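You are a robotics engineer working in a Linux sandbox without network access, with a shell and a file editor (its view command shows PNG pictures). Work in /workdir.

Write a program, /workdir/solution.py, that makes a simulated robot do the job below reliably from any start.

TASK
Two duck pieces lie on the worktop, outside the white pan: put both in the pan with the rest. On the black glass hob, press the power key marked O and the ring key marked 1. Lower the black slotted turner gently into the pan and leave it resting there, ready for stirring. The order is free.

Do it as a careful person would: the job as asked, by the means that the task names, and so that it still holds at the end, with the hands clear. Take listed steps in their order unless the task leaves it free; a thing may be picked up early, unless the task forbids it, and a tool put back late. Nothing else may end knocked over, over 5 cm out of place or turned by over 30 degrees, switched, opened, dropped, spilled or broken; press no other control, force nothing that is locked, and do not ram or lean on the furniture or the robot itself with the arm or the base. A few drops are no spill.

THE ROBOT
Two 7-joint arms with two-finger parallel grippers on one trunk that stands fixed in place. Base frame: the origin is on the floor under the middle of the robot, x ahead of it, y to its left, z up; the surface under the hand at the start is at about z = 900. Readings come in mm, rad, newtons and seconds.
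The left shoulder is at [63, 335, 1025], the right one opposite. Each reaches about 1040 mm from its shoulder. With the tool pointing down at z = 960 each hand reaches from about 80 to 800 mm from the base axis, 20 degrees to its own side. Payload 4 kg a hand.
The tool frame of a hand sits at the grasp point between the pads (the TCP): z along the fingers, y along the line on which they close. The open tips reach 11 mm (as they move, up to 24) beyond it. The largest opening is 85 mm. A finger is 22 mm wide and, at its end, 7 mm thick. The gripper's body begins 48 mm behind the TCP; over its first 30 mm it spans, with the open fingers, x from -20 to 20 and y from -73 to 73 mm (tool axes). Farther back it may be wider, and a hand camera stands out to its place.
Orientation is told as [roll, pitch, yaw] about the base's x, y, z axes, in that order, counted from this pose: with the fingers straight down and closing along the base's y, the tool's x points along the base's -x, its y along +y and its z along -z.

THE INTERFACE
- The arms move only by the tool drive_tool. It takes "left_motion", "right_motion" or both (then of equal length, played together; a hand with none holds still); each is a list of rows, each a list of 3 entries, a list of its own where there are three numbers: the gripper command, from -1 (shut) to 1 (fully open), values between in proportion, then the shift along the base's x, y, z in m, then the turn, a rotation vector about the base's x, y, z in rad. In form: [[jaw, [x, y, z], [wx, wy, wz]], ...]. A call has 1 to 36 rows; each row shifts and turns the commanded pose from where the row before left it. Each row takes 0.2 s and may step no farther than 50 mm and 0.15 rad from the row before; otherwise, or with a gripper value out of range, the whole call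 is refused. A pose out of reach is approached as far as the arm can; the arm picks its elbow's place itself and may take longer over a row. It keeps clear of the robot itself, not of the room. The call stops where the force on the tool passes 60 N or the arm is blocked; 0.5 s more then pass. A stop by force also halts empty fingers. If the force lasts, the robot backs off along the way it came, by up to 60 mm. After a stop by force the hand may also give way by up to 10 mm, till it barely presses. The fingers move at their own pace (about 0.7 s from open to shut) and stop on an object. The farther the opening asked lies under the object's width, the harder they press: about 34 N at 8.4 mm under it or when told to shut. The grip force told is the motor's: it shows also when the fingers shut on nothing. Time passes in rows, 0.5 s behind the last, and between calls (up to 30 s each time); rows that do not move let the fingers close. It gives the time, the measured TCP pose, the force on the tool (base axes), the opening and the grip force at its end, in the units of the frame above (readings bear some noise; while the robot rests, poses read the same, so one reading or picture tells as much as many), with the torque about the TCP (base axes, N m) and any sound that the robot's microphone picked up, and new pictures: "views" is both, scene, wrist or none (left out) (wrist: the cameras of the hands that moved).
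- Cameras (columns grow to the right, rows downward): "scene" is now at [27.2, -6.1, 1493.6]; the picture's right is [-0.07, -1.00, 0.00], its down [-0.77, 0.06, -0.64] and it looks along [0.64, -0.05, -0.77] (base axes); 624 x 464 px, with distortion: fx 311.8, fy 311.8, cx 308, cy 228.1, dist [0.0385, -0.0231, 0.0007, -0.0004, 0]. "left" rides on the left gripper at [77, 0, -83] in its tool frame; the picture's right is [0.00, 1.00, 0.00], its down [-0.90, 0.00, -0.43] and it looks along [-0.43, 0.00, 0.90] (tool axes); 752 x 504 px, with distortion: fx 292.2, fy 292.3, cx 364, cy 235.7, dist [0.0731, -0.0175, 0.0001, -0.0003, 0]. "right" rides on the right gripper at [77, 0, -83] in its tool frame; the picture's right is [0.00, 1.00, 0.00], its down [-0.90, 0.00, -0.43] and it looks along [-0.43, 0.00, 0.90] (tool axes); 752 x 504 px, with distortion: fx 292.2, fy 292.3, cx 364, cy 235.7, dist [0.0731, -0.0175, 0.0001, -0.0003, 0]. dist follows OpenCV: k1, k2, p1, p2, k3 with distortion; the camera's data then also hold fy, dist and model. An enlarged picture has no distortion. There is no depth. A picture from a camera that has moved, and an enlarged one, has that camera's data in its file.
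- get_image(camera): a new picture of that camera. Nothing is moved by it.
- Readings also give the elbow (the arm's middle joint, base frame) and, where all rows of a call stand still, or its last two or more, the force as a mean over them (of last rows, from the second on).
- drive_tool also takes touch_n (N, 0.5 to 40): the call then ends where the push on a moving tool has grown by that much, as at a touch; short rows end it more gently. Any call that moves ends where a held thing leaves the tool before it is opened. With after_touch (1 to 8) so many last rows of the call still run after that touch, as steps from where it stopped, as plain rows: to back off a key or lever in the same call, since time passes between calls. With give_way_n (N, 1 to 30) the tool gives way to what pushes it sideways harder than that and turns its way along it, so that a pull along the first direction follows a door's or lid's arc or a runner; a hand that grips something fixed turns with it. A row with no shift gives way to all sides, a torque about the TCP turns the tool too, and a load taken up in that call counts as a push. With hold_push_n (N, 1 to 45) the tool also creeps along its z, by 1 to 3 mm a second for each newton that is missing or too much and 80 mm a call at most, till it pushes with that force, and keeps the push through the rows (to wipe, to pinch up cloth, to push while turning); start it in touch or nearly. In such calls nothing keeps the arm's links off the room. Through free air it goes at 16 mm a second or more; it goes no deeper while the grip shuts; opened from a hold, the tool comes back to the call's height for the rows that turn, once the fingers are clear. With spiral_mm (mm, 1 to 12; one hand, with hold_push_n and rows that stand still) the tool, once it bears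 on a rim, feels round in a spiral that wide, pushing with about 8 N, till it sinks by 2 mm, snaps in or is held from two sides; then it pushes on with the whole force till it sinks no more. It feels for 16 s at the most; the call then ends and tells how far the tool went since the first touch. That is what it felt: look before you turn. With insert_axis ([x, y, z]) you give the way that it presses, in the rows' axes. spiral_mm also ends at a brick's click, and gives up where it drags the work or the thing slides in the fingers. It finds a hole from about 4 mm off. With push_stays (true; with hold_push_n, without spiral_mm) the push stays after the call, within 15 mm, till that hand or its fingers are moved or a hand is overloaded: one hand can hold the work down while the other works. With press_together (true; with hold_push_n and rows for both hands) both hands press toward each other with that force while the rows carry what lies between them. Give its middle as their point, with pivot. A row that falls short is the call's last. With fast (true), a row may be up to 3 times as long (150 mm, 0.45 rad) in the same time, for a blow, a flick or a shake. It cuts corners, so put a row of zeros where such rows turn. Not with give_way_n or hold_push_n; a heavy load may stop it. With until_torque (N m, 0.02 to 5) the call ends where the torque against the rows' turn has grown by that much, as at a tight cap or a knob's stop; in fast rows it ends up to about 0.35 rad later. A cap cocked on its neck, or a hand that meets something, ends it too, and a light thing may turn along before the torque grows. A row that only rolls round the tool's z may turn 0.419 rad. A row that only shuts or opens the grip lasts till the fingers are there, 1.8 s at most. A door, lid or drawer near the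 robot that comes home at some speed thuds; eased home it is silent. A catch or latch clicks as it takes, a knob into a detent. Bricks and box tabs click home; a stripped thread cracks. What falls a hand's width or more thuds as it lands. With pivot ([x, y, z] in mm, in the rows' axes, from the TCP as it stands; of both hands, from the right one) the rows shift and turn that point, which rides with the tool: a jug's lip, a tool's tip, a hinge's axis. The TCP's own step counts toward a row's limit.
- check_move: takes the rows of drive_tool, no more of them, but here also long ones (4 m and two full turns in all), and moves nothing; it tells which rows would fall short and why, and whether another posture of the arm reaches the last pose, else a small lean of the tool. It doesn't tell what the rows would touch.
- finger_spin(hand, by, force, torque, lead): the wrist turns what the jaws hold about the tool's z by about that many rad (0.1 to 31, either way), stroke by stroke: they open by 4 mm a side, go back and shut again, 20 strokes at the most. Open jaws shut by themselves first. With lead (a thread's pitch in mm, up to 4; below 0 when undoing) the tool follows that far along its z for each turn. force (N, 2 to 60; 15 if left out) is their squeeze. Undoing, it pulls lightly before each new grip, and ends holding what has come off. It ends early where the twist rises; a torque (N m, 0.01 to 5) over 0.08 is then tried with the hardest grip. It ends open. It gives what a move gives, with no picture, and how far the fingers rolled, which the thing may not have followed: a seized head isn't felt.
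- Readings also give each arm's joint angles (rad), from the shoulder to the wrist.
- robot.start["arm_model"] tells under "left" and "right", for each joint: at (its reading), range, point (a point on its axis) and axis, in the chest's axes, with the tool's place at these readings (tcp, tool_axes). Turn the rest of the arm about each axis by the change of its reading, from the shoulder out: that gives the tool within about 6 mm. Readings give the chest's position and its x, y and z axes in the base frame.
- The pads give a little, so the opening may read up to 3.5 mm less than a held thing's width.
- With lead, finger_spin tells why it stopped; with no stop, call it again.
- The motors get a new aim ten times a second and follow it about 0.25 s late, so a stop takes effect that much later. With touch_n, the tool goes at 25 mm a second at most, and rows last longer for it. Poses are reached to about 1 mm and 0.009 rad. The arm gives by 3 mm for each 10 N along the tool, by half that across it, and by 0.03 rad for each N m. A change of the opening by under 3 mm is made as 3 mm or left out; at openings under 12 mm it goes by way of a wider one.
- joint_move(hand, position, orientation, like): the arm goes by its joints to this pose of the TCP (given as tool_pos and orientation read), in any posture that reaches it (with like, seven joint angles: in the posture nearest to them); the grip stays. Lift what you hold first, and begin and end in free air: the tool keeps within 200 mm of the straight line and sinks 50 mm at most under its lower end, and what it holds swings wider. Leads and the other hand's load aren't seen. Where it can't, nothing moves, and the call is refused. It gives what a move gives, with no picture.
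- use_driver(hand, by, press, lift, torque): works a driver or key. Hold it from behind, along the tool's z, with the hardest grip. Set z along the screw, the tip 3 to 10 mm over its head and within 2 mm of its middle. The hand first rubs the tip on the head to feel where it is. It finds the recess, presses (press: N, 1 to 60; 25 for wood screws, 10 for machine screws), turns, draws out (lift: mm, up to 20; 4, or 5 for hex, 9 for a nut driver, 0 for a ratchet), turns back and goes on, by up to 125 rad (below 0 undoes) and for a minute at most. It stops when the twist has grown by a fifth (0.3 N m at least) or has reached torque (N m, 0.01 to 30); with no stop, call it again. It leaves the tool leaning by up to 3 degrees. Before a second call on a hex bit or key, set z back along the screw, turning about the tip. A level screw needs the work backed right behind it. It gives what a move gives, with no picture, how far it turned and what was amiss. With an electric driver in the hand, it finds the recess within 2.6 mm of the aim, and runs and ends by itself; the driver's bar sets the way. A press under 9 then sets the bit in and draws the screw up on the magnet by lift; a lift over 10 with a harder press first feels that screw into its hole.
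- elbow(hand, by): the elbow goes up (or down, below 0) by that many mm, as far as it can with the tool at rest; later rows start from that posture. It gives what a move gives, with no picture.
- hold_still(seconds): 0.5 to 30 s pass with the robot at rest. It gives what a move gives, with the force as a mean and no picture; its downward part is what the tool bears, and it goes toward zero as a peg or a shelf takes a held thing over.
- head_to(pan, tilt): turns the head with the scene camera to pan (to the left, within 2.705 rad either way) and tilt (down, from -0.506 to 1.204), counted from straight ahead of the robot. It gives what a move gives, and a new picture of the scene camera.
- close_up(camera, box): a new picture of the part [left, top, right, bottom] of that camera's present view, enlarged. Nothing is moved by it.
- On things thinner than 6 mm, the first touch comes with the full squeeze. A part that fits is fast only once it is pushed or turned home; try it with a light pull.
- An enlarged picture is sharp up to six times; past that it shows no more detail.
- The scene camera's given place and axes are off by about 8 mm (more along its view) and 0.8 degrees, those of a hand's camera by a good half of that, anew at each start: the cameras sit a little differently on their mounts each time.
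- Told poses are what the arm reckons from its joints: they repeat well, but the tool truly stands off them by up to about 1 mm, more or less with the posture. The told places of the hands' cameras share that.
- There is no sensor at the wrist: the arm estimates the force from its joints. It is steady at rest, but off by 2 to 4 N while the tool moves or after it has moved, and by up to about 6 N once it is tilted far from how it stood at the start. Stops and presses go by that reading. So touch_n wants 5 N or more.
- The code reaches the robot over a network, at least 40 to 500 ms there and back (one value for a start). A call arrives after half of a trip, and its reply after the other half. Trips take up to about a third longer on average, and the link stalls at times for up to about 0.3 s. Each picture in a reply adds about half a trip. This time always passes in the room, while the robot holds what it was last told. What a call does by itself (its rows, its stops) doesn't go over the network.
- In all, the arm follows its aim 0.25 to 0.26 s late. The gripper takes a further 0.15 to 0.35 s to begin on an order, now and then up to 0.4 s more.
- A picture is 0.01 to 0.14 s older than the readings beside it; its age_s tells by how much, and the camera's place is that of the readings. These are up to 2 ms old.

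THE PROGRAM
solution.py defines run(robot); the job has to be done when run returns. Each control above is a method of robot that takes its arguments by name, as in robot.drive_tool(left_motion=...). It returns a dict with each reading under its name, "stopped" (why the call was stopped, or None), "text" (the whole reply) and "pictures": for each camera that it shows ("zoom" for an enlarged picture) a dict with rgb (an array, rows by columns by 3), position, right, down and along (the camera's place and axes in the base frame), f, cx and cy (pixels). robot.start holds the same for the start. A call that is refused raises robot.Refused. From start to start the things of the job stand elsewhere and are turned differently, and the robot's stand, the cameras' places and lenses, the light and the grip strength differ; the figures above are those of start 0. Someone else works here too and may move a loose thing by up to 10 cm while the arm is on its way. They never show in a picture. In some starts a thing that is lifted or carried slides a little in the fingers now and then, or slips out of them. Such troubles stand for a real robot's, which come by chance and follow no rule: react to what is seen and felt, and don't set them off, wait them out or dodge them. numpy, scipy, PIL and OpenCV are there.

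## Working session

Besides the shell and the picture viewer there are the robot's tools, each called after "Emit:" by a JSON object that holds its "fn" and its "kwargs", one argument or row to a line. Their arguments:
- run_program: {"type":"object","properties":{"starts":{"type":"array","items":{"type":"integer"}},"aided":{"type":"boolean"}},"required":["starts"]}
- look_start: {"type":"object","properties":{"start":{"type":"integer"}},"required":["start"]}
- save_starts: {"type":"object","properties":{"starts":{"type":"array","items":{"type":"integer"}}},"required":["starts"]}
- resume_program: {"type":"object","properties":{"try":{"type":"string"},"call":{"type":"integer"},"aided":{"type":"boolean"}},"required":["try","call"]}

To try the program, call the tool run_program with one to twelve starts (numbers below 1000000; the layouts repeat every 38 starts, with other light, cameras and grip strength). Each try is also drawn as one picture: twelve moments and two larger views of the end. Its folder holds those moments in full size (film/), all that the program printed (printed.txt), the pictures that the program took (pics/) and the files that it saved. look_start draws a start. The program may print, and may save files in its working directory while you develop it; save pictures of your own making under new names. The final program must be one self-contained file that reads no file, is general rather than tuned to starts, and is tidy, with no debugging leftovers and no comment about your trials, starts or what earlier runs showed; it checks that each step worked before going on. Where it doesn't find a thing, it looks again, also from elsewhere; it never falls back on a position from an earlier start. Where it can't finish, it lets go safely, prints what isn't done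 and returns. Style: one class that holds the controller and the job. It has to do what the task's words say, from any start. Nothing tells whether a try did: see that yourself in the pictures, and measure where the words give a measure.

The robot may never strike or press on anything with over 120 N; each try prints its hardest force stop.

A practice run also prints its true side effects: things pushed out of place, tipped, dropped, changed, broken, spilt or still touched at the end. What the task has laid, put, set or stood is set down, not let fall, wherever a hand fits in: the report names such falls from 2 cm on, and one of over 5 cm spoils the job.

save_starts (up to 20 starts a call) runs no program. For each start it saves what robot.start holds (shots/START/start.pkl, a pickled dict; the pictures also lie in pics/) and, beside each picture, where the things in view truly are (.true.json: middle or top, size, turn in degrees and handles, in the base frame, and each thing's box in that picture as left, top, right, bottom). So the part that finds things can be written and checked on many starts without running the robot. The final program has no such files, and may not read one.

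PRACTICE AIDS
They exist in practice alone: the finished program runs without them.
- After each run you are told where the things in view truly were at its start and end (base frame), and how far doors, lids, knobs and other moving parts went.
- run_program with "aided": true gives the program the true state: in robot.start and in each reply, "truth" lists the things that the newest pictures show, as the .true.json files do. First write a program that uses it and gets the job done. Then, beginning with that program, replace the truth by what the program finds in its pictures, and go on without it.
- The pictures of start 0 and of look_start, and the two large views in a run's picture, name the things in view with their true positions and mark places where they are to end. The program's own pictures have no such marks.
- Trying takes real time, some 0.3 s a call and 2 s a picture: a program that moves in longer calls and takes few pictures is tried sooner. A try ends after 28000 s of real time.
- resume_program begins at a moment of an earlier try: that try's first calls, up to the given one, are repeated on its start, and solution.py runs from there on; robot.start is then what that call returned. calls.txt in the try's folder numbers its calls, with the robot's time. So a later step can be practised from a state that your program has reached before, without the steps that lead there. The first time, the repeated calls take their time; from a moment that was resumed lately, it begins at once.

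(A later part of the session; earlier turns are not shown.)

Emit:
{"fn": "run_program", "kwargs": {
  "starts": [122,123,124,125,126,127,128,129,130,131,132,133]
}}

```text
start 122: the program ran to its end; ended at 292 s after 139 calls; force stops 0; side effects: none; picture: runs/052_start122/film.png
truly, at the start (base frame, mm): duck piece middle [303.0, -69.0, 914.0], turned 175.0 degrees; shallow casserole pan middle [785.0, -158.0, 934.0], turned -90.0 degrees; duck piece middle [466.0, 27.0, 912.0], turned -170.0 degrees; hob power key middle [524.0, -40.0, 905.0], slid to -0.0 (shut 0.0, open 2.0); left zone key middle [524.0, -190.0, 905.0], slid to -0.0 (shut 0.0, open 2.0); slotted turner middle [701.0, 119.0, 916.0], turned -1.0 degrees; minus key middle [524.0, -85.0, 905.0], slid to -0.0 (shut 0.0, open 2.0); middle zone key middle [524.0, -245.0, 905.0], slid to -0.0 (shut 0.0, open 2.0); right zone key middle [524.0, -300.0, 905.0], slid to -0.0 (shut 0.0, open 2.0); plus key middle [524.0, -125.0, 905.0], slid to -0.0 (shut 0.0, open 2.0); steel mixing bowl middle [615.0, 350.0, 950.0], turned -90.0 degrees
truly, at the end (base frame, mm): duck piece middle [809.0, -186.0, 926.0], turned -112.0 degrees; shallow casserole pan middle [785.0, -158.0, 934.0], turned -90.0 degrees; duck piece middle [763.0, -167.0, 924.0], turned 123.0 degrees; hob power key middle [524.0, -40.0, 905.0], slid to -0.0 (shut 0.0, open 2.0); left zone key middle [524.0, -190.0, 905.0], slid to -0.0 (shut 0.0, open 2.0); slotted turner middle [738.0, -159.0, 954.0], turned 15.0 degrees; measuring jug middle [600.0, 665.0, 972.0], turned -102.0 degrees; wire skimmer middle [676.0, -612.0, 916.0], turned -114.0 degrees; whisk middle [650.0, 520.0, 927.0], turned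 178.0 degrees; steel mixing bowl middle [615.0, 350.0, 950.0], turned -90.0 degrees; spoon rest middle [643.0, -375.0, 915.0], turned -89.0 degrees; right zone key middle [524.0, -300.0, 905.0], slid to -0.0 (shut 0.0, open 2.0); kettle switch middle [739.0, 680.0, 938.0], turned to 0.0 degrees (shut 0.0, open 14.0); kettle lid middle [842.0, 639.0, 1115.0], turned to -0.0 degrees (shut 0.0, open 82.0); middle zone key middle [524.0, -245.0, 905.0], slid to -0.0 (shut 0.0, open 2.0); kettle middle [820.0, 621.0, 1014.0], turned -140.0 degrees
truly, parts that move: hob power key slides from 0 (shut) to 2 (open) mm: -0 at the start, -0 to 1.4 on the way, -0 at the end; left zone key slides from 0 (shut) to 2 (open) mm: -0 at the start, -0 to 1.3 on the way, -0 at the end; minus key slides from 0 (shut) to 2 (open) mm: -0 at the start, -0 to -0 on the way, -0 at the end; middle zone key slides from 0 (shut) to 2 (open) mm: -0 at the start, -0 to -0 on the way, -0 at the end; right zone key slides from 0 (shut) to 2 (open) mm: -0 at the start, -0 to -0 on the way, -0 at the end; plus key slides from 0 (shut) to 2 (open) mm: -0 at the start, -0 to -0 on the way, -0 at the end; kettle switch turns from 0 (shut) to 14 (open) degrees: 0 at the start, 0 to 0 on the way, 0 at the end; kettle lid turns from 0 (shut) to 82 (open) degrees: -0 at the start, -0 to -0 on the way, -0 at the end
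All done.

start 123: the program ran to its end; ended at 279 s after 138 calls; force stops 0; side effects: none; picture: runs/052_start123/film.png
truly, at the start (base frame, mm): duck piece middle [296.0, -130.0, 914.0], turned 124.0 degrees; shallow casserole pan middle [785.0, -158.0, 934.0], turned -90.0 degrees; duck piece middle [494.0, 16.0, 912.0], turned 72.0 degrees; hob power key middle [524.0, -40.0, 905.0], slid to -0.0 (shut 0.0, open 2.0); left zone key middle [524.0, -190.0, 905.0], slid to -0.0 (shut 0.0, open 2.0); slotted turner middle [640.0, 130.0, 916.0], turned 12.0 degrees; middle zone key middle [524.0, -245.0, 905.0], slid to -0.0 (shut 0.0, open 2.0); right zone key middle [524.0, -300.0, 905.0], slid to -0.0 (shut 0.0, open 2.0); plus key middle [524.0, -125.0, 905.0], slid to -0.0 (shut 0.0, open 2.0); minus key middle [524.0, -85.0, 905.0], slid to -0.0 (shut 0.0, open 2.0); spoon rest middle [643.0, -375.0, 915.0], turned -89.0 degrees; duck piece middle [680.0, -184.0, 921.0], turned -90.0 degrees; duck piece middle [695.0, -238.0, 921.0], turned -90.0 degrees; steel mixing bowl middle [615.0, 350.0, 950.0], turned -90.0 degrees; duck piece middle [705.0, -201.0, 923.0], turned -90.0 degrees; duck piece middle [701.0, -155.0, 919.0], turned -90.0 degrees
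truly, at the end (base frame, mm): duck piece middle [817.0, -174.0, 929.0], turned 57.0 degrees; shallow casserole pan middle [785.0, -158.0, 934.0], turned -90.0 degrees; duck piece middle [766.0, -173.0, 924.0], turned 100.0 degrees; hob power key middle [524.0, -40.0, 905.0], slid to -0.0 (shut 0.0, open 2.0); left zone key middle [524.0, -190.0, 905.0], slid to -0.0 (shut 0.0, open 2.0); slotted turner middle [738.0, -160.0, 954.0], turned 18.0 degrees; measuring jug middle [600.0, 665.0, 972.0], turned -102.0 degrees; wire skimmer middle [676.0, -612.0, 916.0], turned -114.0 degrees; whisk middle [650.0, 520.0, 927.0], turned 178.0 degrees; steel mixing bowl middle [615.0, 350.0, 950.0], turned -90.0 degrees; spoon rest middle [643.0, -375.0, 915.0], turned -89.0 degrees; right zone key middle [524.0, -300.0, 905.0], slid to -0.0 (shut 0.0, open 2.0); kettle switch middle [739.0, 680.0, 938.0], turned to 0.0 degrees (shut 0.0, open 14.0); kettle lid middle [842.0, 639.0, 1115.0], turned to -0.0 degrees (shut 0.0, open 82.0); middle zone key middle [524.0, -245.0, 905.0], slid to -0.0 (shut 0.0, open 2.0); kettle middle [820.0, 621.0, 1014.0], turned -140.0 degrees
truly, parts that move: hob power key slides from 0 (shut) to 2 (open) mm: -0 at the start, -0 to 1.1 on the way, -0 at the end; left zone key slides from 0 (shut) to 2 (open) mm: -0 at the start, -0 to 1.4 on the way, -0 at the end; middle zone key slides from 0 (shut) to 2 (open) mm: -0 at the start, -0 to -0 on the way, -0 at the end; right zone key slides from 0 (shut) to 2 (open) mm: -0 at the start, -0 to -0 on the way, -0 at the end; plus key slides from 0 (shut) to 2 (open) mm: -0 at the start, -0 to -0 on the way, -0 at the end; minus key slides from 0 (shut) to 2 (open) mm: -0 at the start, -0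 to -0 on the way, -0 at the end; kettle switch turns from 0 (shut) to 14 (open) degrees: 0 at the start, 0 to 0 on the way, 0 at the end; top pan drawer unit pan drawer slides from 0 (shut) to 635 (open) mm: 0 at the start, 0 to 0 on the way, 0 at the end
All done.

start 124: the program ran to its end; ended at 388 s after 176 calls; force stops 0; side effects: none; picture: runs/052_start124/film.png
truly, at the start (base frame, mm): duck piece middle [472.0, 304.0, 914.0], turned -122.0 degrees; shallow casserole pan middle [835.0, -108.0, 934.0], turned -90.0 degrees; duck piece middle [391.0, -273.0, 912.0], turned 118.0 degrees; hob power key middle [574.0, 10.0, 905.0], slid to -0.0 (shut 0.0, open 2.0); left zone key middle [574.0, -140.0, 905.0], slid to -0.0 (shut 0.0, open 2.0); slotted turner middle [804.0, 157.0, 916.0], turned -175.0 degrees; middle zone key middle [574.0, -195.0, 905.0], slid to -0.0 (shut 0.0, open 2.0); right zone key middle [574.0, -250.0, 905.0], slid to -0.0 (shut 0.0, open 2.0); plus key middle [574.0, -75.0, 905.0], slid to -0.0 (shut 0.0, open 2.0); minus key middle [574.0, -35.0, 905.0], slid to -0.0 (shut 0.0, open 2.0); duck piece middle [730.0, -134.0, 921.0], turned -90.0 degrees; spoon rest middle [693.0, -325.0, 915.0], turned -89.0 degrees; duck piece middle [745.0, -188.0, 921.0], turned -90.0 degrees; duck piece middle [755.0, -151.0, 923.0], turned -90.0 degrees; duck piece middle [751.0, -105.0, 919.0], turned -90.0 degrees; duck piece middle [734.0, -44.0, 924.0], turned -90.0 degrees
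truly, at the end (base frame, mm): duck piece middle [860.0, -132.0, 926.0], turned -137.0 degrees; shallow casserole pan middle [835.0, -108.0, 934.0], turned -90.0 degrees; duck piece middle [824.0, -130.0, 924.0], turned 98.0 degrees; hob power key middle [574.0, 10.0, 905.0], slid to -0.0 (shut 0.0, open 2.0); left zone key middle [574.0, -140.0, 905.0], slid to -0.0 (shut 0.0, open 2.0); slotted turner middle [792.0, -124.0, 954.0], turned 16.0 degrees; measuring jug middle [650.0, 715.0, 972.0], turned -102.0 degrees; steel mixing bowl middle [665.0, 400.0, 950.0], turned -90.0 degrees; whisk middle [700.0, 570.0, 927.0], turned 178.0 degrees; wire skimmer middle [726.0, -562.0, 916.0], turned -114.0 degrees; right zone key middle [574.0, -250.0, 905.0], slid to -0.0 (shut 0.0, open 2.0); spoon rest middle [693.0, -325.0, 915.0], turned -89.0 degrees; trivet middle [650.0, -850.0, 909.0], turned -90.0 degrees; kettle switch middle [789.0, 730.0, 938.0], turned to 0.0 degrees (shut 0.0, open 14.0)
truly, parts that move: hob power key slides from 0 (shut) to 2 (open) mm: -0 at the start, -0 to 1.1 on the way, -0 at the end; left zone key slides from 0 (shut) to 2 (open) mm: -0 at the start, -0 to 1.4 on the way, -0 at the end; middle zone key slides from 0 (shut) to 2 (open) mm: -0 at the start, -0 to -0 on the way, -0 at the end; right zone key slides from 0 (shut) to 2 (open) mm: -0 at the start, -0 to -0 on the way, -0 at the end; plus key slides from 0 (shut) to 2 (open) mm: -0 at the start, -0 to -0 on the way, -0 at the end; minus key slides from 0 (shut) to 2 (open) mm: -0 at the start, -0 to -0 on the way, -0 at the end; kettle switch turns from 0 (shut) to 14 (open) degrees: 0 at the start, 0 to 0 on the way, 0 at the end; top drawer unit drawer slides from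 0 (shut) to 635 (open) mm: 0 at the start, 0 to 0 on the way, 0 at the end
Turner: it slipped out of the fingers
All done.

start 125: the program ran to its end; ended at 276 s after 135 calls; force stops 0; side effects: none; picture: runs/052_start125/film.png
truly, at the start (base frame, mm): duck piece middle [437.0, 102.0, 914.0], turned 25.0 degrees; shallow casserole pan middle [785.0, -108.0, 934.0], turned -90.0 degrees; duck piece middle [460.0, -185.0, 912.0], turned -19.0 degrees; hob power key middle [524.0, 10.0, 905.0], slid to -0.0 (shut 0.0, open 2.0); left zone key middle [524.0, -140.0, 905.0], slid to -0.0 (shut 0.0, open 2.0); slotted turner middle [681.0, 224.0, 916.0], turned 178.0 degrees; middle zone key middle [524.0, -195.0, 905.0], slid to -0.0 (shut 0.0, open 2.0); minus key middle [524.0, -35.0, 905.0], slid to -0.0 (shut 0.0, open 2.0); plus key middle [524.0, -75.0, 905.0], slid to -0.0 (shut 0.0, open 2.0); right zone key middle [524.0, -250.0, 905.0], slid to -0.0 (shut 0.0, open 2.0); duck piece middle [680.0, -134.0, 921.0], turned -90.0 degrees
truly, at the end (base frame, mm): duck piece middle [813.0, -130.0, 929.0], turned 85.0 degrees; shallow casserole pan middle [785.0, -108.0, 934.0], turned -90.0 degrees; duck piece middle [763.0, -123.0, 924.0], turned 43.0 degrees; hob power key middle [524.0, 10.0, 905.0], slid to -0.0 (shut 0.0, open 2.0); left zone key middle [524.0, -140.0, 905.0], slid to -0.0 (shut 0.0, open 2.0); slotted turner middle [738.0, -115.0, 956.0], turned 21.0 degrees; measuring jug middle [600.0, 715.0, 972.0], turned -102.0 degrees; steel mixing bowl middle [615.0, 400.0, 950.0], turned -90.0 degrees; whisk middle [650.0, 570.0, 927.0], turned 178.0 degrees; wire skimmer middle [676.0, -562.0, 916.0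], turned -114.0 degrees; spoon rest middle [643.0, -325.0, 915.0], turned -89.0 degrees; kettle switch middle [739.0, 730.0, 938.0], turned to 0.0 degrees (shut 0.0, open 14.0); right zone key middle [524.0, -250.0, 905.0], slid to -0.0 (shut 0.0, open 2.0); trivet middle [600.0, -850.0, 909.0], turned -90.0 degrees; kettle lid middle [842.0, 689.0, 1115.0], turned to -0.0 degrees (shut 0.0, open 82.0); kettle middle [820.0, 671.0, 1014.0], turned -140.0 degrees
truly, parts that move: hob power key slides from 0 (shut) to 2 (open) mm: -0 at the start, -0 to 1.5 on the way, -0 at the end; left zone key slides from 0 (shut) to 2 (open) mm: -0 at the start, -0 to 1.4 on the way, -0 at the end; middle zone key slides from 0 (shut) to 2 (open) mm: -0 at the start, -0 to -0 on the way, -0 at the end; minus key slides from 0 (shut) to 2 (open) mm: -0 at the start, -0 to -0 on the way, -0 at the end; plus key slides from 0 (shut) to 2 (open) mm: -0 at the start, -0 to -0 on the way, -0 at the end; right zone key slides from 0 (shut) to 2 (open) mm: -0 at the start, -0 to -0 on the way, -0 at the end; kettle switch turns from 0 (shut) to 14 (open) degrees: 0 at the start, 0 to 0 on the way, 0 at the end; kettle lid turns from 0 (shut) to 82 (open) degrees: -0 at the start, -0 to -0 on the way, -0 at the end
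All done.

start 126: the program ran to its end; ended at 395 s after 178 calls; force stops 0; side effects: none; picture: runs/052_start126/film.png
truly, at the start (base frame, mm): duck piece middle [332.0, -29.0, 914.0], turned 45.0 degrees; shallow casserole pan middle [785.0, -208.0, 934.0], turned -90.0 degrees; duck piece middle [263.0, -159.0, 912.0], turned 159.0 degrees; hob power key middle [524.0, -90.0, 905.0], slid to -0.0 (shut 0.0, open 2.0); left zone key middle [524.0, -240.0, 905.0], slid to -0.0 (shut 0.0, open 2.0); slotted turner middle [572.0, 113.0, 916.0], turned 7.0 degrees; middle zone key middle [524.0, -295.0, 905.0], slid to -0.0 (shut 0.0, open 2.0); plus key middle [524.0, -175.0, 905.0], slid to -0.0 (shut 0.0, open 2.0); right zone key middle [524.0, -350.0, 905.0], slid to -0.0 (shut 0.0, open 2.0); minus key middle [524.0, -135.0, 905.0], slid to -0.0 (shut 0.0, open 2.0); duck piece middle [680.0, -234.0, 921.0], turned -90.0 degrees; duck piece middle [695.0, -288.0, 921.0], turned -90.0 degrees; duck piece middle [684.0, -144.0, 924.0], turned -90.0 degrees; duck piece middle [701.0, -205.0, 919.0], turned -90.0 degrees; duck piece middle [705.0, -251.0, 923.0], turned -90.0 degrees; spoon rest middle [643.0, -425.0, 915.0], turned -89.0 degrees
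truly, at the end (base frame, mm): duck piece middle [819.0, -243.0, 927.0], turned 55.0 degrees; shallow casserole pan middle [785.0, -208.0, 934.0], turned -90.0 degrees; hob power key middle [524.0, -90.0, 905.0], slid to -0.0 (shut 0.0, open 2.0); left zone key middle [524.0, -240.0, 905.0], slid to -0.0 (shut 0.0, open 2.0); slotted turner middle [744.0, -216.0, 954.0], turned 11.0 degrees; measuring jug middle [600.0, 615.0, 972.0], turned -102.0 degrees; right zone key middle [524.0, -350.0, 905.0], slid to -0.0 (shut 0.0, open 2.0); wire skimmer middle [676.0, -662.0, 916.0], turned -114.0 degrees; spoon rest middle [643.0, -425.0, 915.0], turned -89.0 degrees; whisk middle [650.0, 470.0, 927.0], turned 178.0 degrees; kettle switch middle [739.0, 630.0, 938.0], turned to 0.0 degrees (shut 0.0, open 14.0); steel mixing bowl middle [615.0, 300.0, 950.0], turned -90.0 degrees; middle zone key middle [524.0, -295.0, 905.0], slid to -0.0 (shut 0.0, open 2.0); kettle lid middle [842.0, 589.0, 1115.0], turned to -0.0 degrees (shut 0.0, open 82.0); top pan drawer unit pan drawer middle [539.0, -450.0, 776.0], slid to 0.0 (shut 0.0, open 635.0); kettle middle [820.0, 571.0, 1014.0], turned -140.0 degrees
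truly, parts that move: hob power key slides from 0 (shut) to 2 (open) mm: -0 at the start, -0 to 1.4 on the way, -0 at the end; left zone key slides from 0 (shut) to 2 (open) mm: -0 at the start, -0 to 1.4 on the way, -0 at the end; middle zone key slides from 0 (shut) to 2 (open) mm: -0 at the start, -0 to -0 on the way, -0 at the end; plus key slides from 0 (shut) to 2 (open) mm: -0 at the start, -0 to -0 on the way, -0 at the end; right zone key slides from 0 (shut) to 2 (open) mm: -0 at the start, -0 to -0 on the way, -0 at the end; minus key slides from 0 (shut) to 2 (open) mm: -0 at the start, -0 to -0 on the way, -0 at the end; kettle switch turns from 0 (shut) to 14 (open) degrees: 0 at the start, 0 to 0 on the way, 0 at the end; kettle lid turns from 0 (shut) to 82 (open) degrees: -0 at the start, -0 to -0 on the way, -0 at the end
All done.

start 127: the program ran to its end; ended at 256 s after 131 calls; force stops 0; side effects: none; picture: runs/052_start127/film.png
truly, at the start (base frame, mm): duck piece middle [247.0, -74.0, 914.0], turned 132.0 degrees; shallow casserole pan middle [785.0, -158.0, 934.0], turned -90.0 degrees; duck piece middle [328.0, -219.0, 912.0], turned -78.0 degrees; hob power key middle [524.0, -40.0, 905.0], slid to -0.0 (shut 0.0, open 2.0); left zone key middle [524.0, -190.0, 905.0], slid to -0.0 (shut 0.0, open 2.0); slotted turner middle [568.0, 148.0, 916.0], turned 18.0 degrees; middle zone key middle [524.0, -245.0, 905.0], slid to -0.0 (shut 0.0, open 2.0); right zone key middle [524.0, -300.0, 905.0], slid to -0.0 (shut 0.0, open 2.0); plus key middle [524.0, -125.0, 905.0], slid to -0.0 (shut 0.0, open 2.0); minus key middle [524.0, -85.0, 905.0], slid to -0.0 (shut 0.0, open 2.0); duck piece middle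 [680.0, -184.0, 921.0], turned -90.0 degrees; duck piece middle [695.0, -238.0, 921.0], turned -90.0 degrees; spoon rest middle [643.0, -375.0, 915.0], turned -89.0 degrees; duck piece middle [705.0, -201.0, 923.0], turned -90.0 degrees; duck piece middle [701.0, -155.0, 919.0], turned -90.0 degrees; duck piece middle [684.0, -94.0, 924.0], turned -90.0 degrees
truly, at the end (base frame, mm): duck piece middle [843.0, -177.0, 926.0], turned -172.0 degrees; shallow casserole pan middle [785.0, -158.0, 934.0], turned -90.0 degrees; duck piece middle [767.0, -185.0, 924.0], turned -52.0 degrees; hob power key middle [524.0, -40.0, 905.0], slid to -0.0 (shut 0.0, open 2.0); left zone key middle [524.0, -190.0, 905.0], slid to -0.0 (shut 0.0, open 2.0); slotted turner middle [739.0, -164.0, 954.0], turned 18.0 degrees; measuring jug middle [600.0, 665.0, 972.0], turned -102.0 degrees; wire skimmer middle [676.0, -612.0, 916.0], turned -114.0 degrees; whisk middle [650.0, 520.0, 927.0], turned 178.0 degrees; steel mixing bowl middle [615.0, 350.0, 950.0], turned -90.0 degrees; spoon rest middle [643.0, -375.0, 915.0], turned -89.0 degrees; right zone key middle [524.0, -300.0, 905.0], slid to -0.0 (shut 0.0, open 2.0); kettle switch middle [739.0, 680.0, 938.0], turned to 0.0 degrees (shut 0.0, open 14.0); kettle lid middle [842.0, 639.0, 1115.0], turned to -0.0 degrees (shut 0.0, open 82.0); middle zone key middle [524.0, -245.0, 905.0], slid to -0.0 (shut 0.0, open 2.0); kettle middle [820.0, 621.0, 1014.0], turned -140.0 degrees
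truly, parts that move: hob power key slides from 0 (shut) to 2 (open) mm: -0 at the start, -0 to 1.3 on the way, -0 at the end; left zone key slides from 0 (shut) to 2 (open) mm: -0 at the start, -0 to 1.3 on the way, -0 at the end; middle zone key slides from 0 (shut) to 2 (open) mm: -0 at the start, -0 to -0 on the way, -0 at the end; right zone key slides from 0 (shut) to 2 (open) mm: -0 at the start, -0 to -0 on the way, -0 at the end; plus key slides from 0 (shut) to 2 (open) mm: -0 at the start, -0 to -0 on the way, -0 at the end; minus key slides from 0 (shut) to 2 (open) mm: -0 at the start, -0 to -0 on the way, -0 at the end; kettle switch turns from 0 (shut) to 14 (open) degrees: 0 at the start, 0 to 0 on the way, 0 at the end; kettle lid turns from 0 (shut) to 82 (open) degrees: -0 at the start, -0 to -0 on the way, -0 at the end
All done.

start 128: the program ran to its end; ended at 335 s after 158 calls; force stops 0; side effects: none; picture: runs/052_start128/film.png
truly, at the start (base frame, mm): duck piece middle [267.0, 287.0, 914.0], turned 146.0 degrees; shallow casserole pan middle [785.0, -108.0, 934.0], turned -90.0 degrees; duck piece middle [473.0, -237.0, 912.0], turned 66.0 degrees; hob power key middle [524.0, 10.0, 905.0], slid to -0.0 (shut 0.0, open 2.0); left zone key middle [524.0, -140.0, 905.0], slid to -0.0 (shut 0.0, open 2.0); slotted turner middle [703.0, 202.0, 916.0], turned 179.0 degrees; plus key middle [524.0, -75.0, 905.0], slid to -0.0 (shut 0.0, open 2.0); middle zone key middle [524.0, -195.0, 905.0], slid to -0.0 (shut 0.0, open 2.0); minus key middle [524.0, -35.0, 905.0], slid to -0.0 (shut 0.0, open 2.0); right zone key middle [524.0, -250.0, 905.0], slid to -0.0 (shut 0.0, open 2.0); duck piece middle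 [680.0, -134.0, 921.0], turned -90.0 degrees; duck piece middle [684.0, -44.0, 924.0], turned -90.0 degrees; duck piece middle [695.0, -188.0, 921.0], turned -90.0 degrees; duck piece middle [701.0, -105.0, 919.0], turned -90.0 degrees; duck piece middle [705.0, -151.0, 923.0], turned -90.0 degrees; steel mixing bowl middle [615.0, 400.0, 950.0], turned -90.0 degrees
truly, at the end (base frame, mm): duck piece middle [810.0, -144.0, 925.0], turned 25.0 degrees; shallow casserole pan middle [785.0, -108.0, 934.0], turned -90.0 degrees; duck piece middle [759.0, -135.0, 922.0], turned 66.0 degrees; hob power key middle [524.0, 10.0, 905.0], slid to -0.0 (shut 0.0, open 2.0); left zone key middle [524.0, -140.0, 905.0], slid to -0.0 (shut 0.0, open 2.0); slotted turner middle [741.0, -119.0, 954.0], turned 17.0 degrees; measuring jug middle [600.0, 715.0, 972.0], turned -102.0 degrees; steel mixing bowl middle [615.0, 400.0, 950.0], turned -90.0 degrees; whisk middle [650.0, 570.0, 927.0], turned 178.0 degrees; wire skimmer middle [676.0, -562.0, 916.0], turned -114.0 degrees; spoon rest middle [643.0, -325.0, 915.0], turned -89.0 degrees; kettle switch middle [739.0, 730.0, 938.0], turned to 0.0 degrees (shut 0.0, open 14.0); trivet middle [600.0, -850.0, 909.0], turned -90.0 degrees; right zone key middle [524.0, -250.0, 905.0], slid to -0.0 (shut 0.0, open 2.0); kettle lid middle [842.0, 689.0, 1115.0], turned to -0.0 degrees (shut 0.0, open 82.0); kettle middle [820.0, 671.0, 1014.0], turned -140.0 degrees
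truly, parts that move: hob power key slides from 0 (shut) to 2 (open) mm: -0 at the start, -0 to 1.4 on the way, -0 at the end; left zone key slides from 0 (shut) to 2 (open) mm: -0 at the start, -0 to 1.3 on the way, -0 at the end; plus key slides from 0 (shut) to 2 (open) mm: -0 at the start, -0 to -0 on the way, -0 at the end; middle zone key slides from 0 (shut) to 2 (open) mm: -0 at the start, -0 to -0 on the way, -0 at the end; minus key slides from 0 (shut) to 2 (open) mm: -0 at the start, -0 to -0 on the way, -0 at the end; right zone key slides from 0 (shut) to 2 (open) mm: -0 at the start, -0 to -0 on the way, -0 at the end; kettle switch turns from 0 (shut) to 14 (open) degrees: 0 at the start, 0 to 0 on the way, 0 at the end; kettle lid turns from 0 (shut) to 82 (open) degrees: -0 at the start, -0 to -0 on the way, -0 at the end
All done.

start 129: the program ran to its end; ended at 269 s after 127 calls; force stops 0; side effects: none; picture: runs/052_start129/film.png
truly, at the start (base frame, mm): duck piece middle [291.0, -22.0, 914.0], turned 65.0 degrees; shallow casserole pan middle [785.0, -208.0, 934.0], turned -90.0 degrees; duck piece middle [441.0, -302.0, 912.0], turned -108.0 degrees; hob power key middle [524.0, -90.0, 905.0], slid to -0.0 (shut 0.0, open 2.0); left zone key middle [524.0, -240.0, 905.0], slid to -0.0 (shut 0.0, open 2.0); slotted turner middle [658.0, 117.0, 916.0], turned -2.0 degrees; middle zone key middle [524.0, -295.0, 905.0], slid to -0.0 (shut 0.0, open 2.0); right zone key middle [524.0, -350.0, 905.0], slid to -0.0 (shut 0.0, open 2.0); plus key middle [524.0, -175.0, 905.0], slid to -0.0 (shut 0.0, open 2.0); minus key middle [524.0, -135.0, 905.0], slid to -0.0 (shut 0.0, open 2.0); steel mixing bowl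 middle [615.0, 300.0, 950.0], turned -90.0 degrees; spoon rest middle [643.0, -425.0, 915.0], turned -89.0 degrees; duck piece middle [680.0, -234.0, 921.0], turned -90.0 degrees; duck piece middle [695.0, -288.0, 921.0], turned -90.0 degrees; duck piece middle [705.0, -251.0, 923.0], turned -90.0 degrees; top drawer unit drawer middle [540.0, 250.0, 777.0], slid to 0.0 (shut 0.0, open 635.0)
truly, at the end (base frame, mm): duck piece middle [814.0, -244.0, 925.0], turned 31.0 degrees; shallow casserole pan middle [785.0, -208.0, 934.0], turned -90.0 degrees; duck piece middle [764.0, -220.0, 922.0], turned 163.0 degrees; hob power key middle [524.0, -90.0, 905.0], slid to -0.0 (shut 0.0, open 2.0); left zone key middle [524.0, -240.0, 905.0], slid to -0.0 (shut 0.0, open 2.0); slotted turner middle [740.0, -216.0, 955.0], turned 9.0 degrees; measuring jug middle [600.0, 615.0, 972.0], turned -102.0 degrees; right zone key middle [524.0, -350.0, 905.0], slid to -0.0 (shut 0.0, open 2.0); wire skimmer middle [676.0, -662.0, 916.0], turned -114.0 degrees; whisk middle [650.0, 470.0, 927.0], turned 178.0 degrees; spoon rest middle [643.0, -425.0, 915.0], turned -89.0 degrees; kettle switch middle [739.0, 630.0, 938.0], turned to 0.0 degrees (shut 0.0, open 14.0); steel mixing bowl middle [615.0, 300.0, 950.0], turned -90.0 degrees; middle zone key middle [524.0, -295.0, 905.0], slid to -0.0 (shut 0.0, open 2.0); kettle lid middle [842.0, 589.0, 1115.0], turned to -0.0 degrees (shut 0.0, open 82.0); top pan drawer unit pan drawer middle [539.0, -450.0, 776.0], slid to 0.0 (shut 0.0, open 635.0)
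truly, parts that move: hob power key slides from 0 (shut) to 2 (open) mm: -0 at the start, -0 to 1.4 on the way, -0 at the end; left zone key slides from 0 (shut) to 2 (open) mm: -0 at the start, -0 to 1.4 on the way, -0 at the end; middle zone key slides from 0 (shut) to 2 (open) mm: -0 at the start, -0 to -0 on the way, -0 at the end; right zone key slides from 0 (shut) to 2 (open) mm: -0 at the start, -0 to -0 on the way, -0 at the end; plus key slides from 0 (shut) to 2 (open) mm: -0 at the start, -0 to -0 on the way, -0 at the end; minus key slides from 0 (shut) to 2 (open) mm: -0 at the start, -0 to -0 on the way, -0 at the end; top drawer unit drawer slides from 0 (shut) to 635 (open) mm: 0 at the start, 0 to 0 on the way, 0 at the end; kettle switch turns from 0 (shut) to 14 (open) degrees: 0 at the start, 0 to 0 on the way, 0 at the end
All done.

start 130: the program ran to its end; ended at 240 s after 131 calls; force stops 0; side effects: none; picture: runs/052_start130/film.png
truly, at the start (base frame, mm): duck piece middle [368.0, -16.0, 914.0], turned 47.0 degrees; shallow casserole pan middle [785.0, -208.0, 934.0], turned -90.0 degrees; duck piece middle [448.0, -199.0, 912.0], turned 25.0 degrees; hob power key middle [524.0, -90.0, 905.0], slid to -0.0 (shut 0.0, open 2.0); left zone key middle [524.0, -240.0, 905.0], slid to -0.0 (shut 0.0, open 2.0); slotted turner middle [658.0, 117.0, 916.0], turned -2.0 degrees; plus key middle [524.0, -175.0, 905.0], slid to -0.0 (shut 0.0, open 2.0); minus key middle [524.0, -135.0, 905.0], slid to -0.0 (shut 0.0, open 2.0); middle zone key middle [524.0, -295.0, 905.0], slid to -0.0 (shut 0.0, open 2.0); right zone key middle [524.0, -350.0, 905.0], slid to -0.0 (shut 0.0, open 2.0); steel mixing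 bowl middle [615.0, 300.0, 950.0], turned -90.0 degrees
truly, at the end (base frame, mm): duck piece middle [818.0, -230.0, 928.0], turned 71.0 degrees; shallow casserole pan middle [785.0, -208.0, 934.0], turned -90.0 degrees; duck piece middle [762.0, -222.0, 924.0], turned 80.0 degrees; hob power key middle [524.0, -90.0, 905.0], slid to -0.0 (shut 0.0, open 2.0); left zone key middle [524.0, -240.0, 905.0], slid to -0.0 (shut 0.0, open 2.0); slotted turner middle [738.0, -207.0, 956.0], turned 11.0 degrees; measuring jug middle [600.0, 615.0, 972.0], turned -102.0 degrees; right zone key middle [524.0, -350.0, 905.0], slid to -0.0 (shut 0.0, open 2.0); wire skimmer middle [676.0, -662.0, 916.0], turned -114.0 degrees; whisk middle [650.0, 470.0, 927.0], turned 178.0 degrees; spoon rest middle [643.0, -425.0, 915.0], turned -89.0 degrees; kettle switch middle [739.0, 630.0, 938.0], turned to 0.0 degrees (shut 0.0, open 14.0); steel mixing bowl middle [615.0, 300.0, 950.0], turned -90.0 degrees; middle zone key middle [524.0, -295.0, 905.0], slid to -0.0 (shut 0.0, open 2.0); kettle lid middle [842.0, 589.0, 1115.0], turned to -0.0 degrees (shut 0.0, open 82.0); top pan drawer unit pan drawer middle [539.0, -450.0, 776.0], slid to 0.0 (shut 0.0, open 635.0)
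truly, parts that move: hob power key slides from 0 (shut) to 2 (open) mm: -0 at the start, -0 to 1.4 on the way, -0 at the end; left zone key slides from 0 (shut) to 2 (open) mm: -0 at the start, -0 to 1.5 on the way, -0 at the end; plus key slides from 0 (shut) to 2 (open) mm: -0 at the start, -0 to -0 on the way, -0 at the end; minus key slides from 0 (shut) to 2 (open) mm: -0 at the start, -0 to -0 on the way, -0 at the end; middle zone key slides from 0 (shut) to 2 (open) mm: -0 at the start, -0 to -0 on the way, -0 at the end; right zone key slides from 0 (shut) to 2 (open) mm: -0 at the start, -0 to -0 on the way, -0 at the end; kettle switch turns from 0 (shut) to 14 (open) degrees: 0 at the start, 0 to 0 on the way, 0 at the end; kettle lid turns from 0 (shut) to 82 (open) degrees: -0 at the start, -0 to -0 on the way, -0 at the end
All done.

start 131: the program ran to its end; ended at 305 s after 165 calls; force stops 0; side effects: none; picture: runs/052_start131/film.png
truly, at the start (base frame, mm): duck piece middle [446.0, 172.0, 914.0], turned 165.0 degrees; shallow casserole pan middle [785.0, -108.0, 934.0], turned -90.0 degrees; duck piece middle [396.0, -3.0, 912.0], turned -103.0 degrees; hob power key middle [524.0, 10.0, 905.0], slid to -0.0 (shut 0.0, open 2.0); left zone key middle [524.0, -140.0, 905.0], slid to -0.0 (shut 0.0, open 2.0); slotted turner middle [658.0, 217.0, 916.0], turned -2.0 degrees; middle zone key middle [524.0, -195.0, 905.0], slid to -0.0 (shut 0.0, open 2.0); right zone key middle [524.0, -250.0, 905.0], slid to -0.0 (shut 0.0, open 2.0); plus key middle [524.0, -75.0, 905.0], slid to -0.0 (shut 0.0, open 2.0); minus key middle [524.0, -35.0, 905.0], slid to -0.0 (shut 0.0, open 2.0); duck piece middle [680.0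, -134.0, 921.0], turned -90.0 degrees; duck piece middle [695.0, -188.0, 921.0], turned -90.0 degrees; spoon rest middle [643.0, -325.0, 915.0], turned -89.0 degrees; duck piece middle [705.0, -151.0, 923.0], turned -90.0 degrees; duck piece middle [701.0, -105.0, 919.0], turned -90.0 degrees; duck piece middle [719.0, -205.0, 924.0], turned -90.0 degrees
truly, at the end (base frame, mm): duck piece middle [752.0, -122.0, 924.0], turned -157.0 degrees; shallow casserole pan middle [785.0, -108.0, 934.0], turned -90.0 degrees; duck piece middle [799.0, -144.0, 923.0], turned -48.0 degrees; hob power key middle [524.0, 10.0, 905.0], slid to -0.0 (shut 0.0, open 2.0); left zone key middle [524.0, -140.0, 905.0], slid to -0.0 (shut 0.0, open 2.0); slotted turner middle [735.0, -122.0, 955.0], turned 16.0 degrees; measuring jug middle [600.0, 715.0, 972.0], turned -102.0 degrees; steel mixing bowl middle [615.0, 400.0, 950.0], turned -90.0 degrees; wire skimmer middle [676.0, -562.0, 916.0], turned -114.0 degrees; whisk middle [650.0, 570.0, 927.0], turned 178.0 degrees; spoon rest middle [643.0, -325.0, 915.0], turned -89.0 degrees; kettle switch middle [739.0, 730.0, 938.0], turned to 0.0 degrees (shut 0.0, open 14.0); trivet middle [600.0, -850.0, 909.0], turned -90.0 degrees; right zone key middle [524.0, -250.0, 905.0], slid to -0.0 (shut 0.0, open 2.0); kettle lid middle [842.0, 689.0, 1115.0], turned to -0.0 degrees (shut 0.0, open 82.0); kettle middle [820.0, 671.0, 1014.0], turned -140.0 degrees
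truly, parts that move: hob power key slides from 0 (shut) to 2 (open) mm: -0 at the start, -0 to 1.2 on the way, -0 at the end; left zone key slides from 0 (shut) to 2 (open) mm: -0 at the start, -0 to 1.4 on the way, -0 at the end; middle zone key slides from 0 (shut) to 2 (open) mm: -0 at the start, -0 to -0 on the way, -0 at the end; right zone key slides from 0 (shut) to 2 (open) mm: -0 at the start, -0 to -0 on the way, -0 at the end; plus key slides from 0 (shut) to 2 (open) mm: -0 at the start, -0 to -0 on the way, -0 at the end; minus key slides from 0 (shut) to 2 (open) mm: -0 at the start, -0 to -0 on the way, -0 at the end; kettle switch turns from 0 (shut) to 14 (open) degrees: 0 at the start, 0 to 0 on the way, 0 at the end; kettle lid turns from 0 (shut) to 82 (open) degrees: -0 at the start, -0 to -0 on the way, -0 at the end
All done.

start 132: the program ran to its end; ended at 301 s after 153 calls; force stops 0; side effects: none; picture: runs/052_start132/film.png
truly, at the start (base frame, mm): duck piece middle [372.0, -46.0, 914.0], turned 170.0 degrees; shallow casserole pan middle [835.0, -158.0, 934.0], turned -90.0 degrees; duck piece middle [387.0, -124.0, 912.0], turned 84.0 degrees; hob power key middle [574.0, -40.0, 905.0], slid to -0.0 (shut 0.0, open 2.0); left zone key middle [574.0, -190.0, 905.0], slid to -0.0 (shut 0.0, open 2.0); slotted turner middle [762.0, 148.0, 916.0], turned 167.0 degrees; middle zone key middle [574.0, -245.0, 905.0], slid to -0.0 (shut 0.0, open 2.0); right zone key middle [574.0, -300.0, 905.0], slid to -0.0 (shut 0.0, open 2.0); plus key middle [574.0, -125.0, 905.0], slid to -0.0 (shut 0.0, open 2.0); minus key middle [574.0, -85.0, 905.0], slid to -0.0 (shut 0.0, open 2.0); duck piece middle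 [730.0, -184.0, 921.0], turned -90.0 degrees; spoon rest middle [693.0, -375.0, 915.0], turned -89.0 degrees; duck piece middle [745.0, -238.0, 921.0], turned -90.0 degrees; duck piece middle [751.0, -155.0, 919.0], turned -90.0 degrees; duck piece middle [755.0, -201.0, 923.0], turned -90.0 degrees; duck piece middle [734.0, -94.0, 924.0], turned -90.0 degrees
truly, at the end (base frame, mm): duck piece middle [865.0, -188.0, 919.0], turned 98.0 degrees; shallow casserole pan middle [835.0, -158.0, 934.0], turned -90.0 degrees; duck piece middle [817.0, -177.0, 924.0], turned 89.0 degrees; hob power key middle [574.0, -40.0, 905.0], slid to -0.0 (shut 0.0, open 2.0); left zone key middle [574.0, -190.0, 905.0], slid to -0.0 (shut 0.0, open 2.0); slotted turner middle [791.0, -168.0, 954.0], turned 13.0 degrees; measuring jug middle [650.0, 665.0, 972.0], turned -102.0 degrees; steel mixing bowl middle [665.0, 350.0, 950.0], turned -90.0 degrees; wire skimmer middle [726.0, -612.0, 916.0], turned -114.0 degrees; whisk middle [700.0, 520.0, 927.0], turned 178.0 degrees; right zone key middle [574.0, -300.0, 905.0], slid to -0.0 (shut 0.0, open 2.0); spoon rest middle [693.0, -375.0, 915.0], turned -89.0 degrees; kettle switch middle [789.0, 680.0, 938.0], turned to 0.0 degrees (shut 0.0, open 14.0); middle zone key middle [574.0, -245.0, 905.0], slid to -0.0 (shut 0.0, open 2.0); top pan drawer unit pan drawer middle [589.0, -400.0, 776.0], slid to 0.0 (shut 0.0, open 635.0)
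truly, parts that move: hob power key slides from 0 (shut) to 2 (open) mm: -0 at the start, -0 to 1.4 on the way, -0 at the end; left zone key slides from 0 (shut) to 2 (open) mm: -0 at the start, -0 to 1.5 on the way, -0 at the end; middle zone key slides from 0 (shut) to 2 (open) mm: -0 at the start, -0 to -0 on the way, -0 at the end; right zone key slides from 0 (shut) to 2 (open) mm: -0 at the start, -0 to -0 on the way, -0 at the end; plus key slides from 0 (shut) to 2 (open) mm: -0 at the start, -0 to -0 on the way, -0 at the end; minus key slides from 0 (shut) to 2 (open) mm: -0 at the start, -0 to -0 on the way, -0 at the end; top pan drawer unit pan drawer slides from 0 (shut) to 635 (open) mm: 0 at the start, 0 to 0 on the way, 0 at the end; kettle switch turns from 0 (shut) to 14 (open) degrees: 0 at the start, 0 to 0 on the way, 0 at the end
All done.

start 133: the program ran to its end; ended at 251 s after 131 calls; force stops 0; side effects: none; picture: runs/052_start133/film.png
truly, at the start (base frame, mm): duck piece middle [434.0, 4.0, 914.0], turned -8.0 degrees; shallow casserole pan middle [785.0, -108.0, 934.0], turned -90.0 degrees; duck piece middle [250.0, -230.0, 912.0], turned 81.0 degrees; hob power key middle [524.0, 10.0, 905.0], slid to -0.0 (shut 0.0, open 2.0); left zone key middle [524.0, -140.0, 905.0], slid to -0.0 (shut 0.0, open 2.0); slotted turner middle [606.0, 166.0, 916.0], turned 4.0 degrees; minus key middle [524.0, -35.0, 905.0], slid to -0.0 (shut 0.0, open 2.0); plus key middle [524.0, -75.0, 905.0], slid to -0.0 (shut 0.0, open 2.0); middle zone key middle [524.0, -195.0, 905.0], slid to -0.0 (shut 0.0, open 2.0); right zone key middle [524.0, -250.0, 905.0], slid to -0.0 (shut 0.0, open 2.0); duck piece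 middle [684.0, -44.0, 924.0], turned -90.0 degrees; steel mixing bowl middle [615.0, 400.0, 950.0], turned -90.0 degrees; duck piece middle [714.0, -5.0, 924.0], turned -90.0 degrees; duck piece middle [706.0, -41.0, 920.0], turned -90.0 degrees
truly, at the end (base frame, mm): duck piece middle [808.0, -131.0, 923.0], turned 24.0 degrees; shallow casserole pan middle [785.0, -108.0, 934.0], turned -90.0 degrees; duck piece middle [765.0, -122.0, 924.0], turned 96.0 degrees; hob power key middle [524.0, 10.0, 905.0], slid to -0.0 (shut 0.0, open 2.0); left zone key middle [524.0, -140.0, 905.0], slid to -0.0 (shut 0.0, open 2.0); slotted turner middle [736.0, -115.0, 954.0], turned 20.0 degrees; measuring jug middle [600.0, 715.0, 972.0], turned -102.0 degrees; steel mixing bowl middle [615.0, 400.0, 950.0], turned -90.0 degrees; whisk middle [650.0, 570.0, 927.0], turned 178.0 degrees; wire skimmer middle [676.0, -562.0, 916.0], turned -114.0 degrees; spoon rest middle [643.0, -325.0, 915.0], turned -89.0 degrees; kettle switch middle [739.0, 730.0, 938.0], turned to 0.0 degrees (shut 0.0, open 14.0); right zone key middle [524.0, -250.0, 905.0], slid to -0.0 (shut 0.0, open 2.0); trivet middle [600.0, -850.0, 909.0], turned -90.0 degrees; kettle lid middle [842.0, 689.0, 1115.0], turned to -0.0 degrees (shut 0.0, open 82.0); kettle middle [820.0, 671.0, 1014.0], turned -140.0 degrees
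truly, parts that move: hob power key slides from 0 (shut) to 2 (open) mm: -0 at the start, -0 to 1.4 on the way, -0 at the end; left zone key slides from 0 (shut) to 2 (open) mm: -0 at the start, -0 to 1.4 on the way, -0 at the end; minus key slides from 0 (shut) to 2 (open) mm: -0 at the start, -0 to -0 on the way, -0 at the end; plus key slides from 0 (shut) to 2 (open) mm: -0 at the start, -0 to -0 on the way, -0 at the end; middle zone key slides from 0 (shut) to 2 (open) mm: -0 at the start, -0 to -0 on the way, -0 at the end; right zone key slides from 0 (shut) to 2 (open) mm: -0 at the start, -0 to -0 on the way, -0 at the end; kettle switch turns from 0 (shut) to 14 (open) degrees: 0 at the start, 0 to 0 on the way, 0 at the end; kettle lid turns from 0 (shut) to 82 (open) degrees: -0 at the start, -0 to -0 on the way, -0 at the end
All done.
```

```bash
cd /workdir; cmp solution.py dev/main_v8.py && echo same; cat dev/t38.py; python3 dev/t38.py 052; ls runs/052_start126/pics | head -80
```

```text
same
import glob,sys,cv2,numpy as np
run=sys.argv[1]
tiles=[]
for d in sorted(glob.glob(f'runs/{run}_start*'),key=lambda d:int(d.split('start')[1])):
    z=sorted(glob.glob(d+'/pics/*_zoom.png'))
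    r=[p for p in sorted(glob.glob(d+'/pics/*_right.png')) if p<z[0]]
    a=cv2.imread(z[-1]); a=cv2.resize(a,(400,int(400*a.shape[0]/a.shape[1])))
    a=cv2.resize(a,(400,130))
    b=cv2.imread(r[-2])[30:400,130:620]; b=cv2.resize(b,(400,300))
    t=np.vstack([b,a]); cv2.putText(t,d.split('start')[1]+' z%d'%len(z),(5,22),0,.8,(0,255,0),2)
    tiles.append(t)
while len(tiles)%4: tiles.append(tiles[0]*0)
cv2.imwrite('dev/v.png',np.vstack([np.hstack(tiles[i:i+4]) for i in range(0,len(tiles),4)]))
000_left.json
000_left.png
000_right.json
000_right.png
000_scene.json
000_scene.png
005_scene.json
005_scene.png
006_scene.json
006_scene.png
008_left.json
008_left.png
012_right.json
012_right.png
016_scene.json
016_scene.png
018_right.json
018_right.png
021_right.json
021_right.png
066_right.json
066_right.png
073_right.json
073_right.png
078_scene.json
078_scene.png
080_right.json
080_right.png
083_right.json
083_right.png
114_right.json
114_right.png
122_right.json
122_right.png
125_scene.json
125_scene.png
126_scene.json
126_scene.png
128_right.json
128_right.png
131_right.json
131_right.png
138_right.json
138_right.png
141_right.json
141_right.png
151_right.json
151_right.png
153_right.json
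153_right.png
154_zoom.json
154_zoom.png
163_right.json
163_right.png
164_zoom.json
164_zoom.png
173_right.json
173_right.png
174_zoom.json
174_zoom.png
184_right.json
184_right.png
185_zoom.json
185_zoom.png
193_right.json
193_right.png
194_zoom.json
194_zoom.png
203_right.json
203_right.png
204_zoom.json
204_zoom.png
213_right.json
213_right.png
214_zoom.json
214_zoom.png
```

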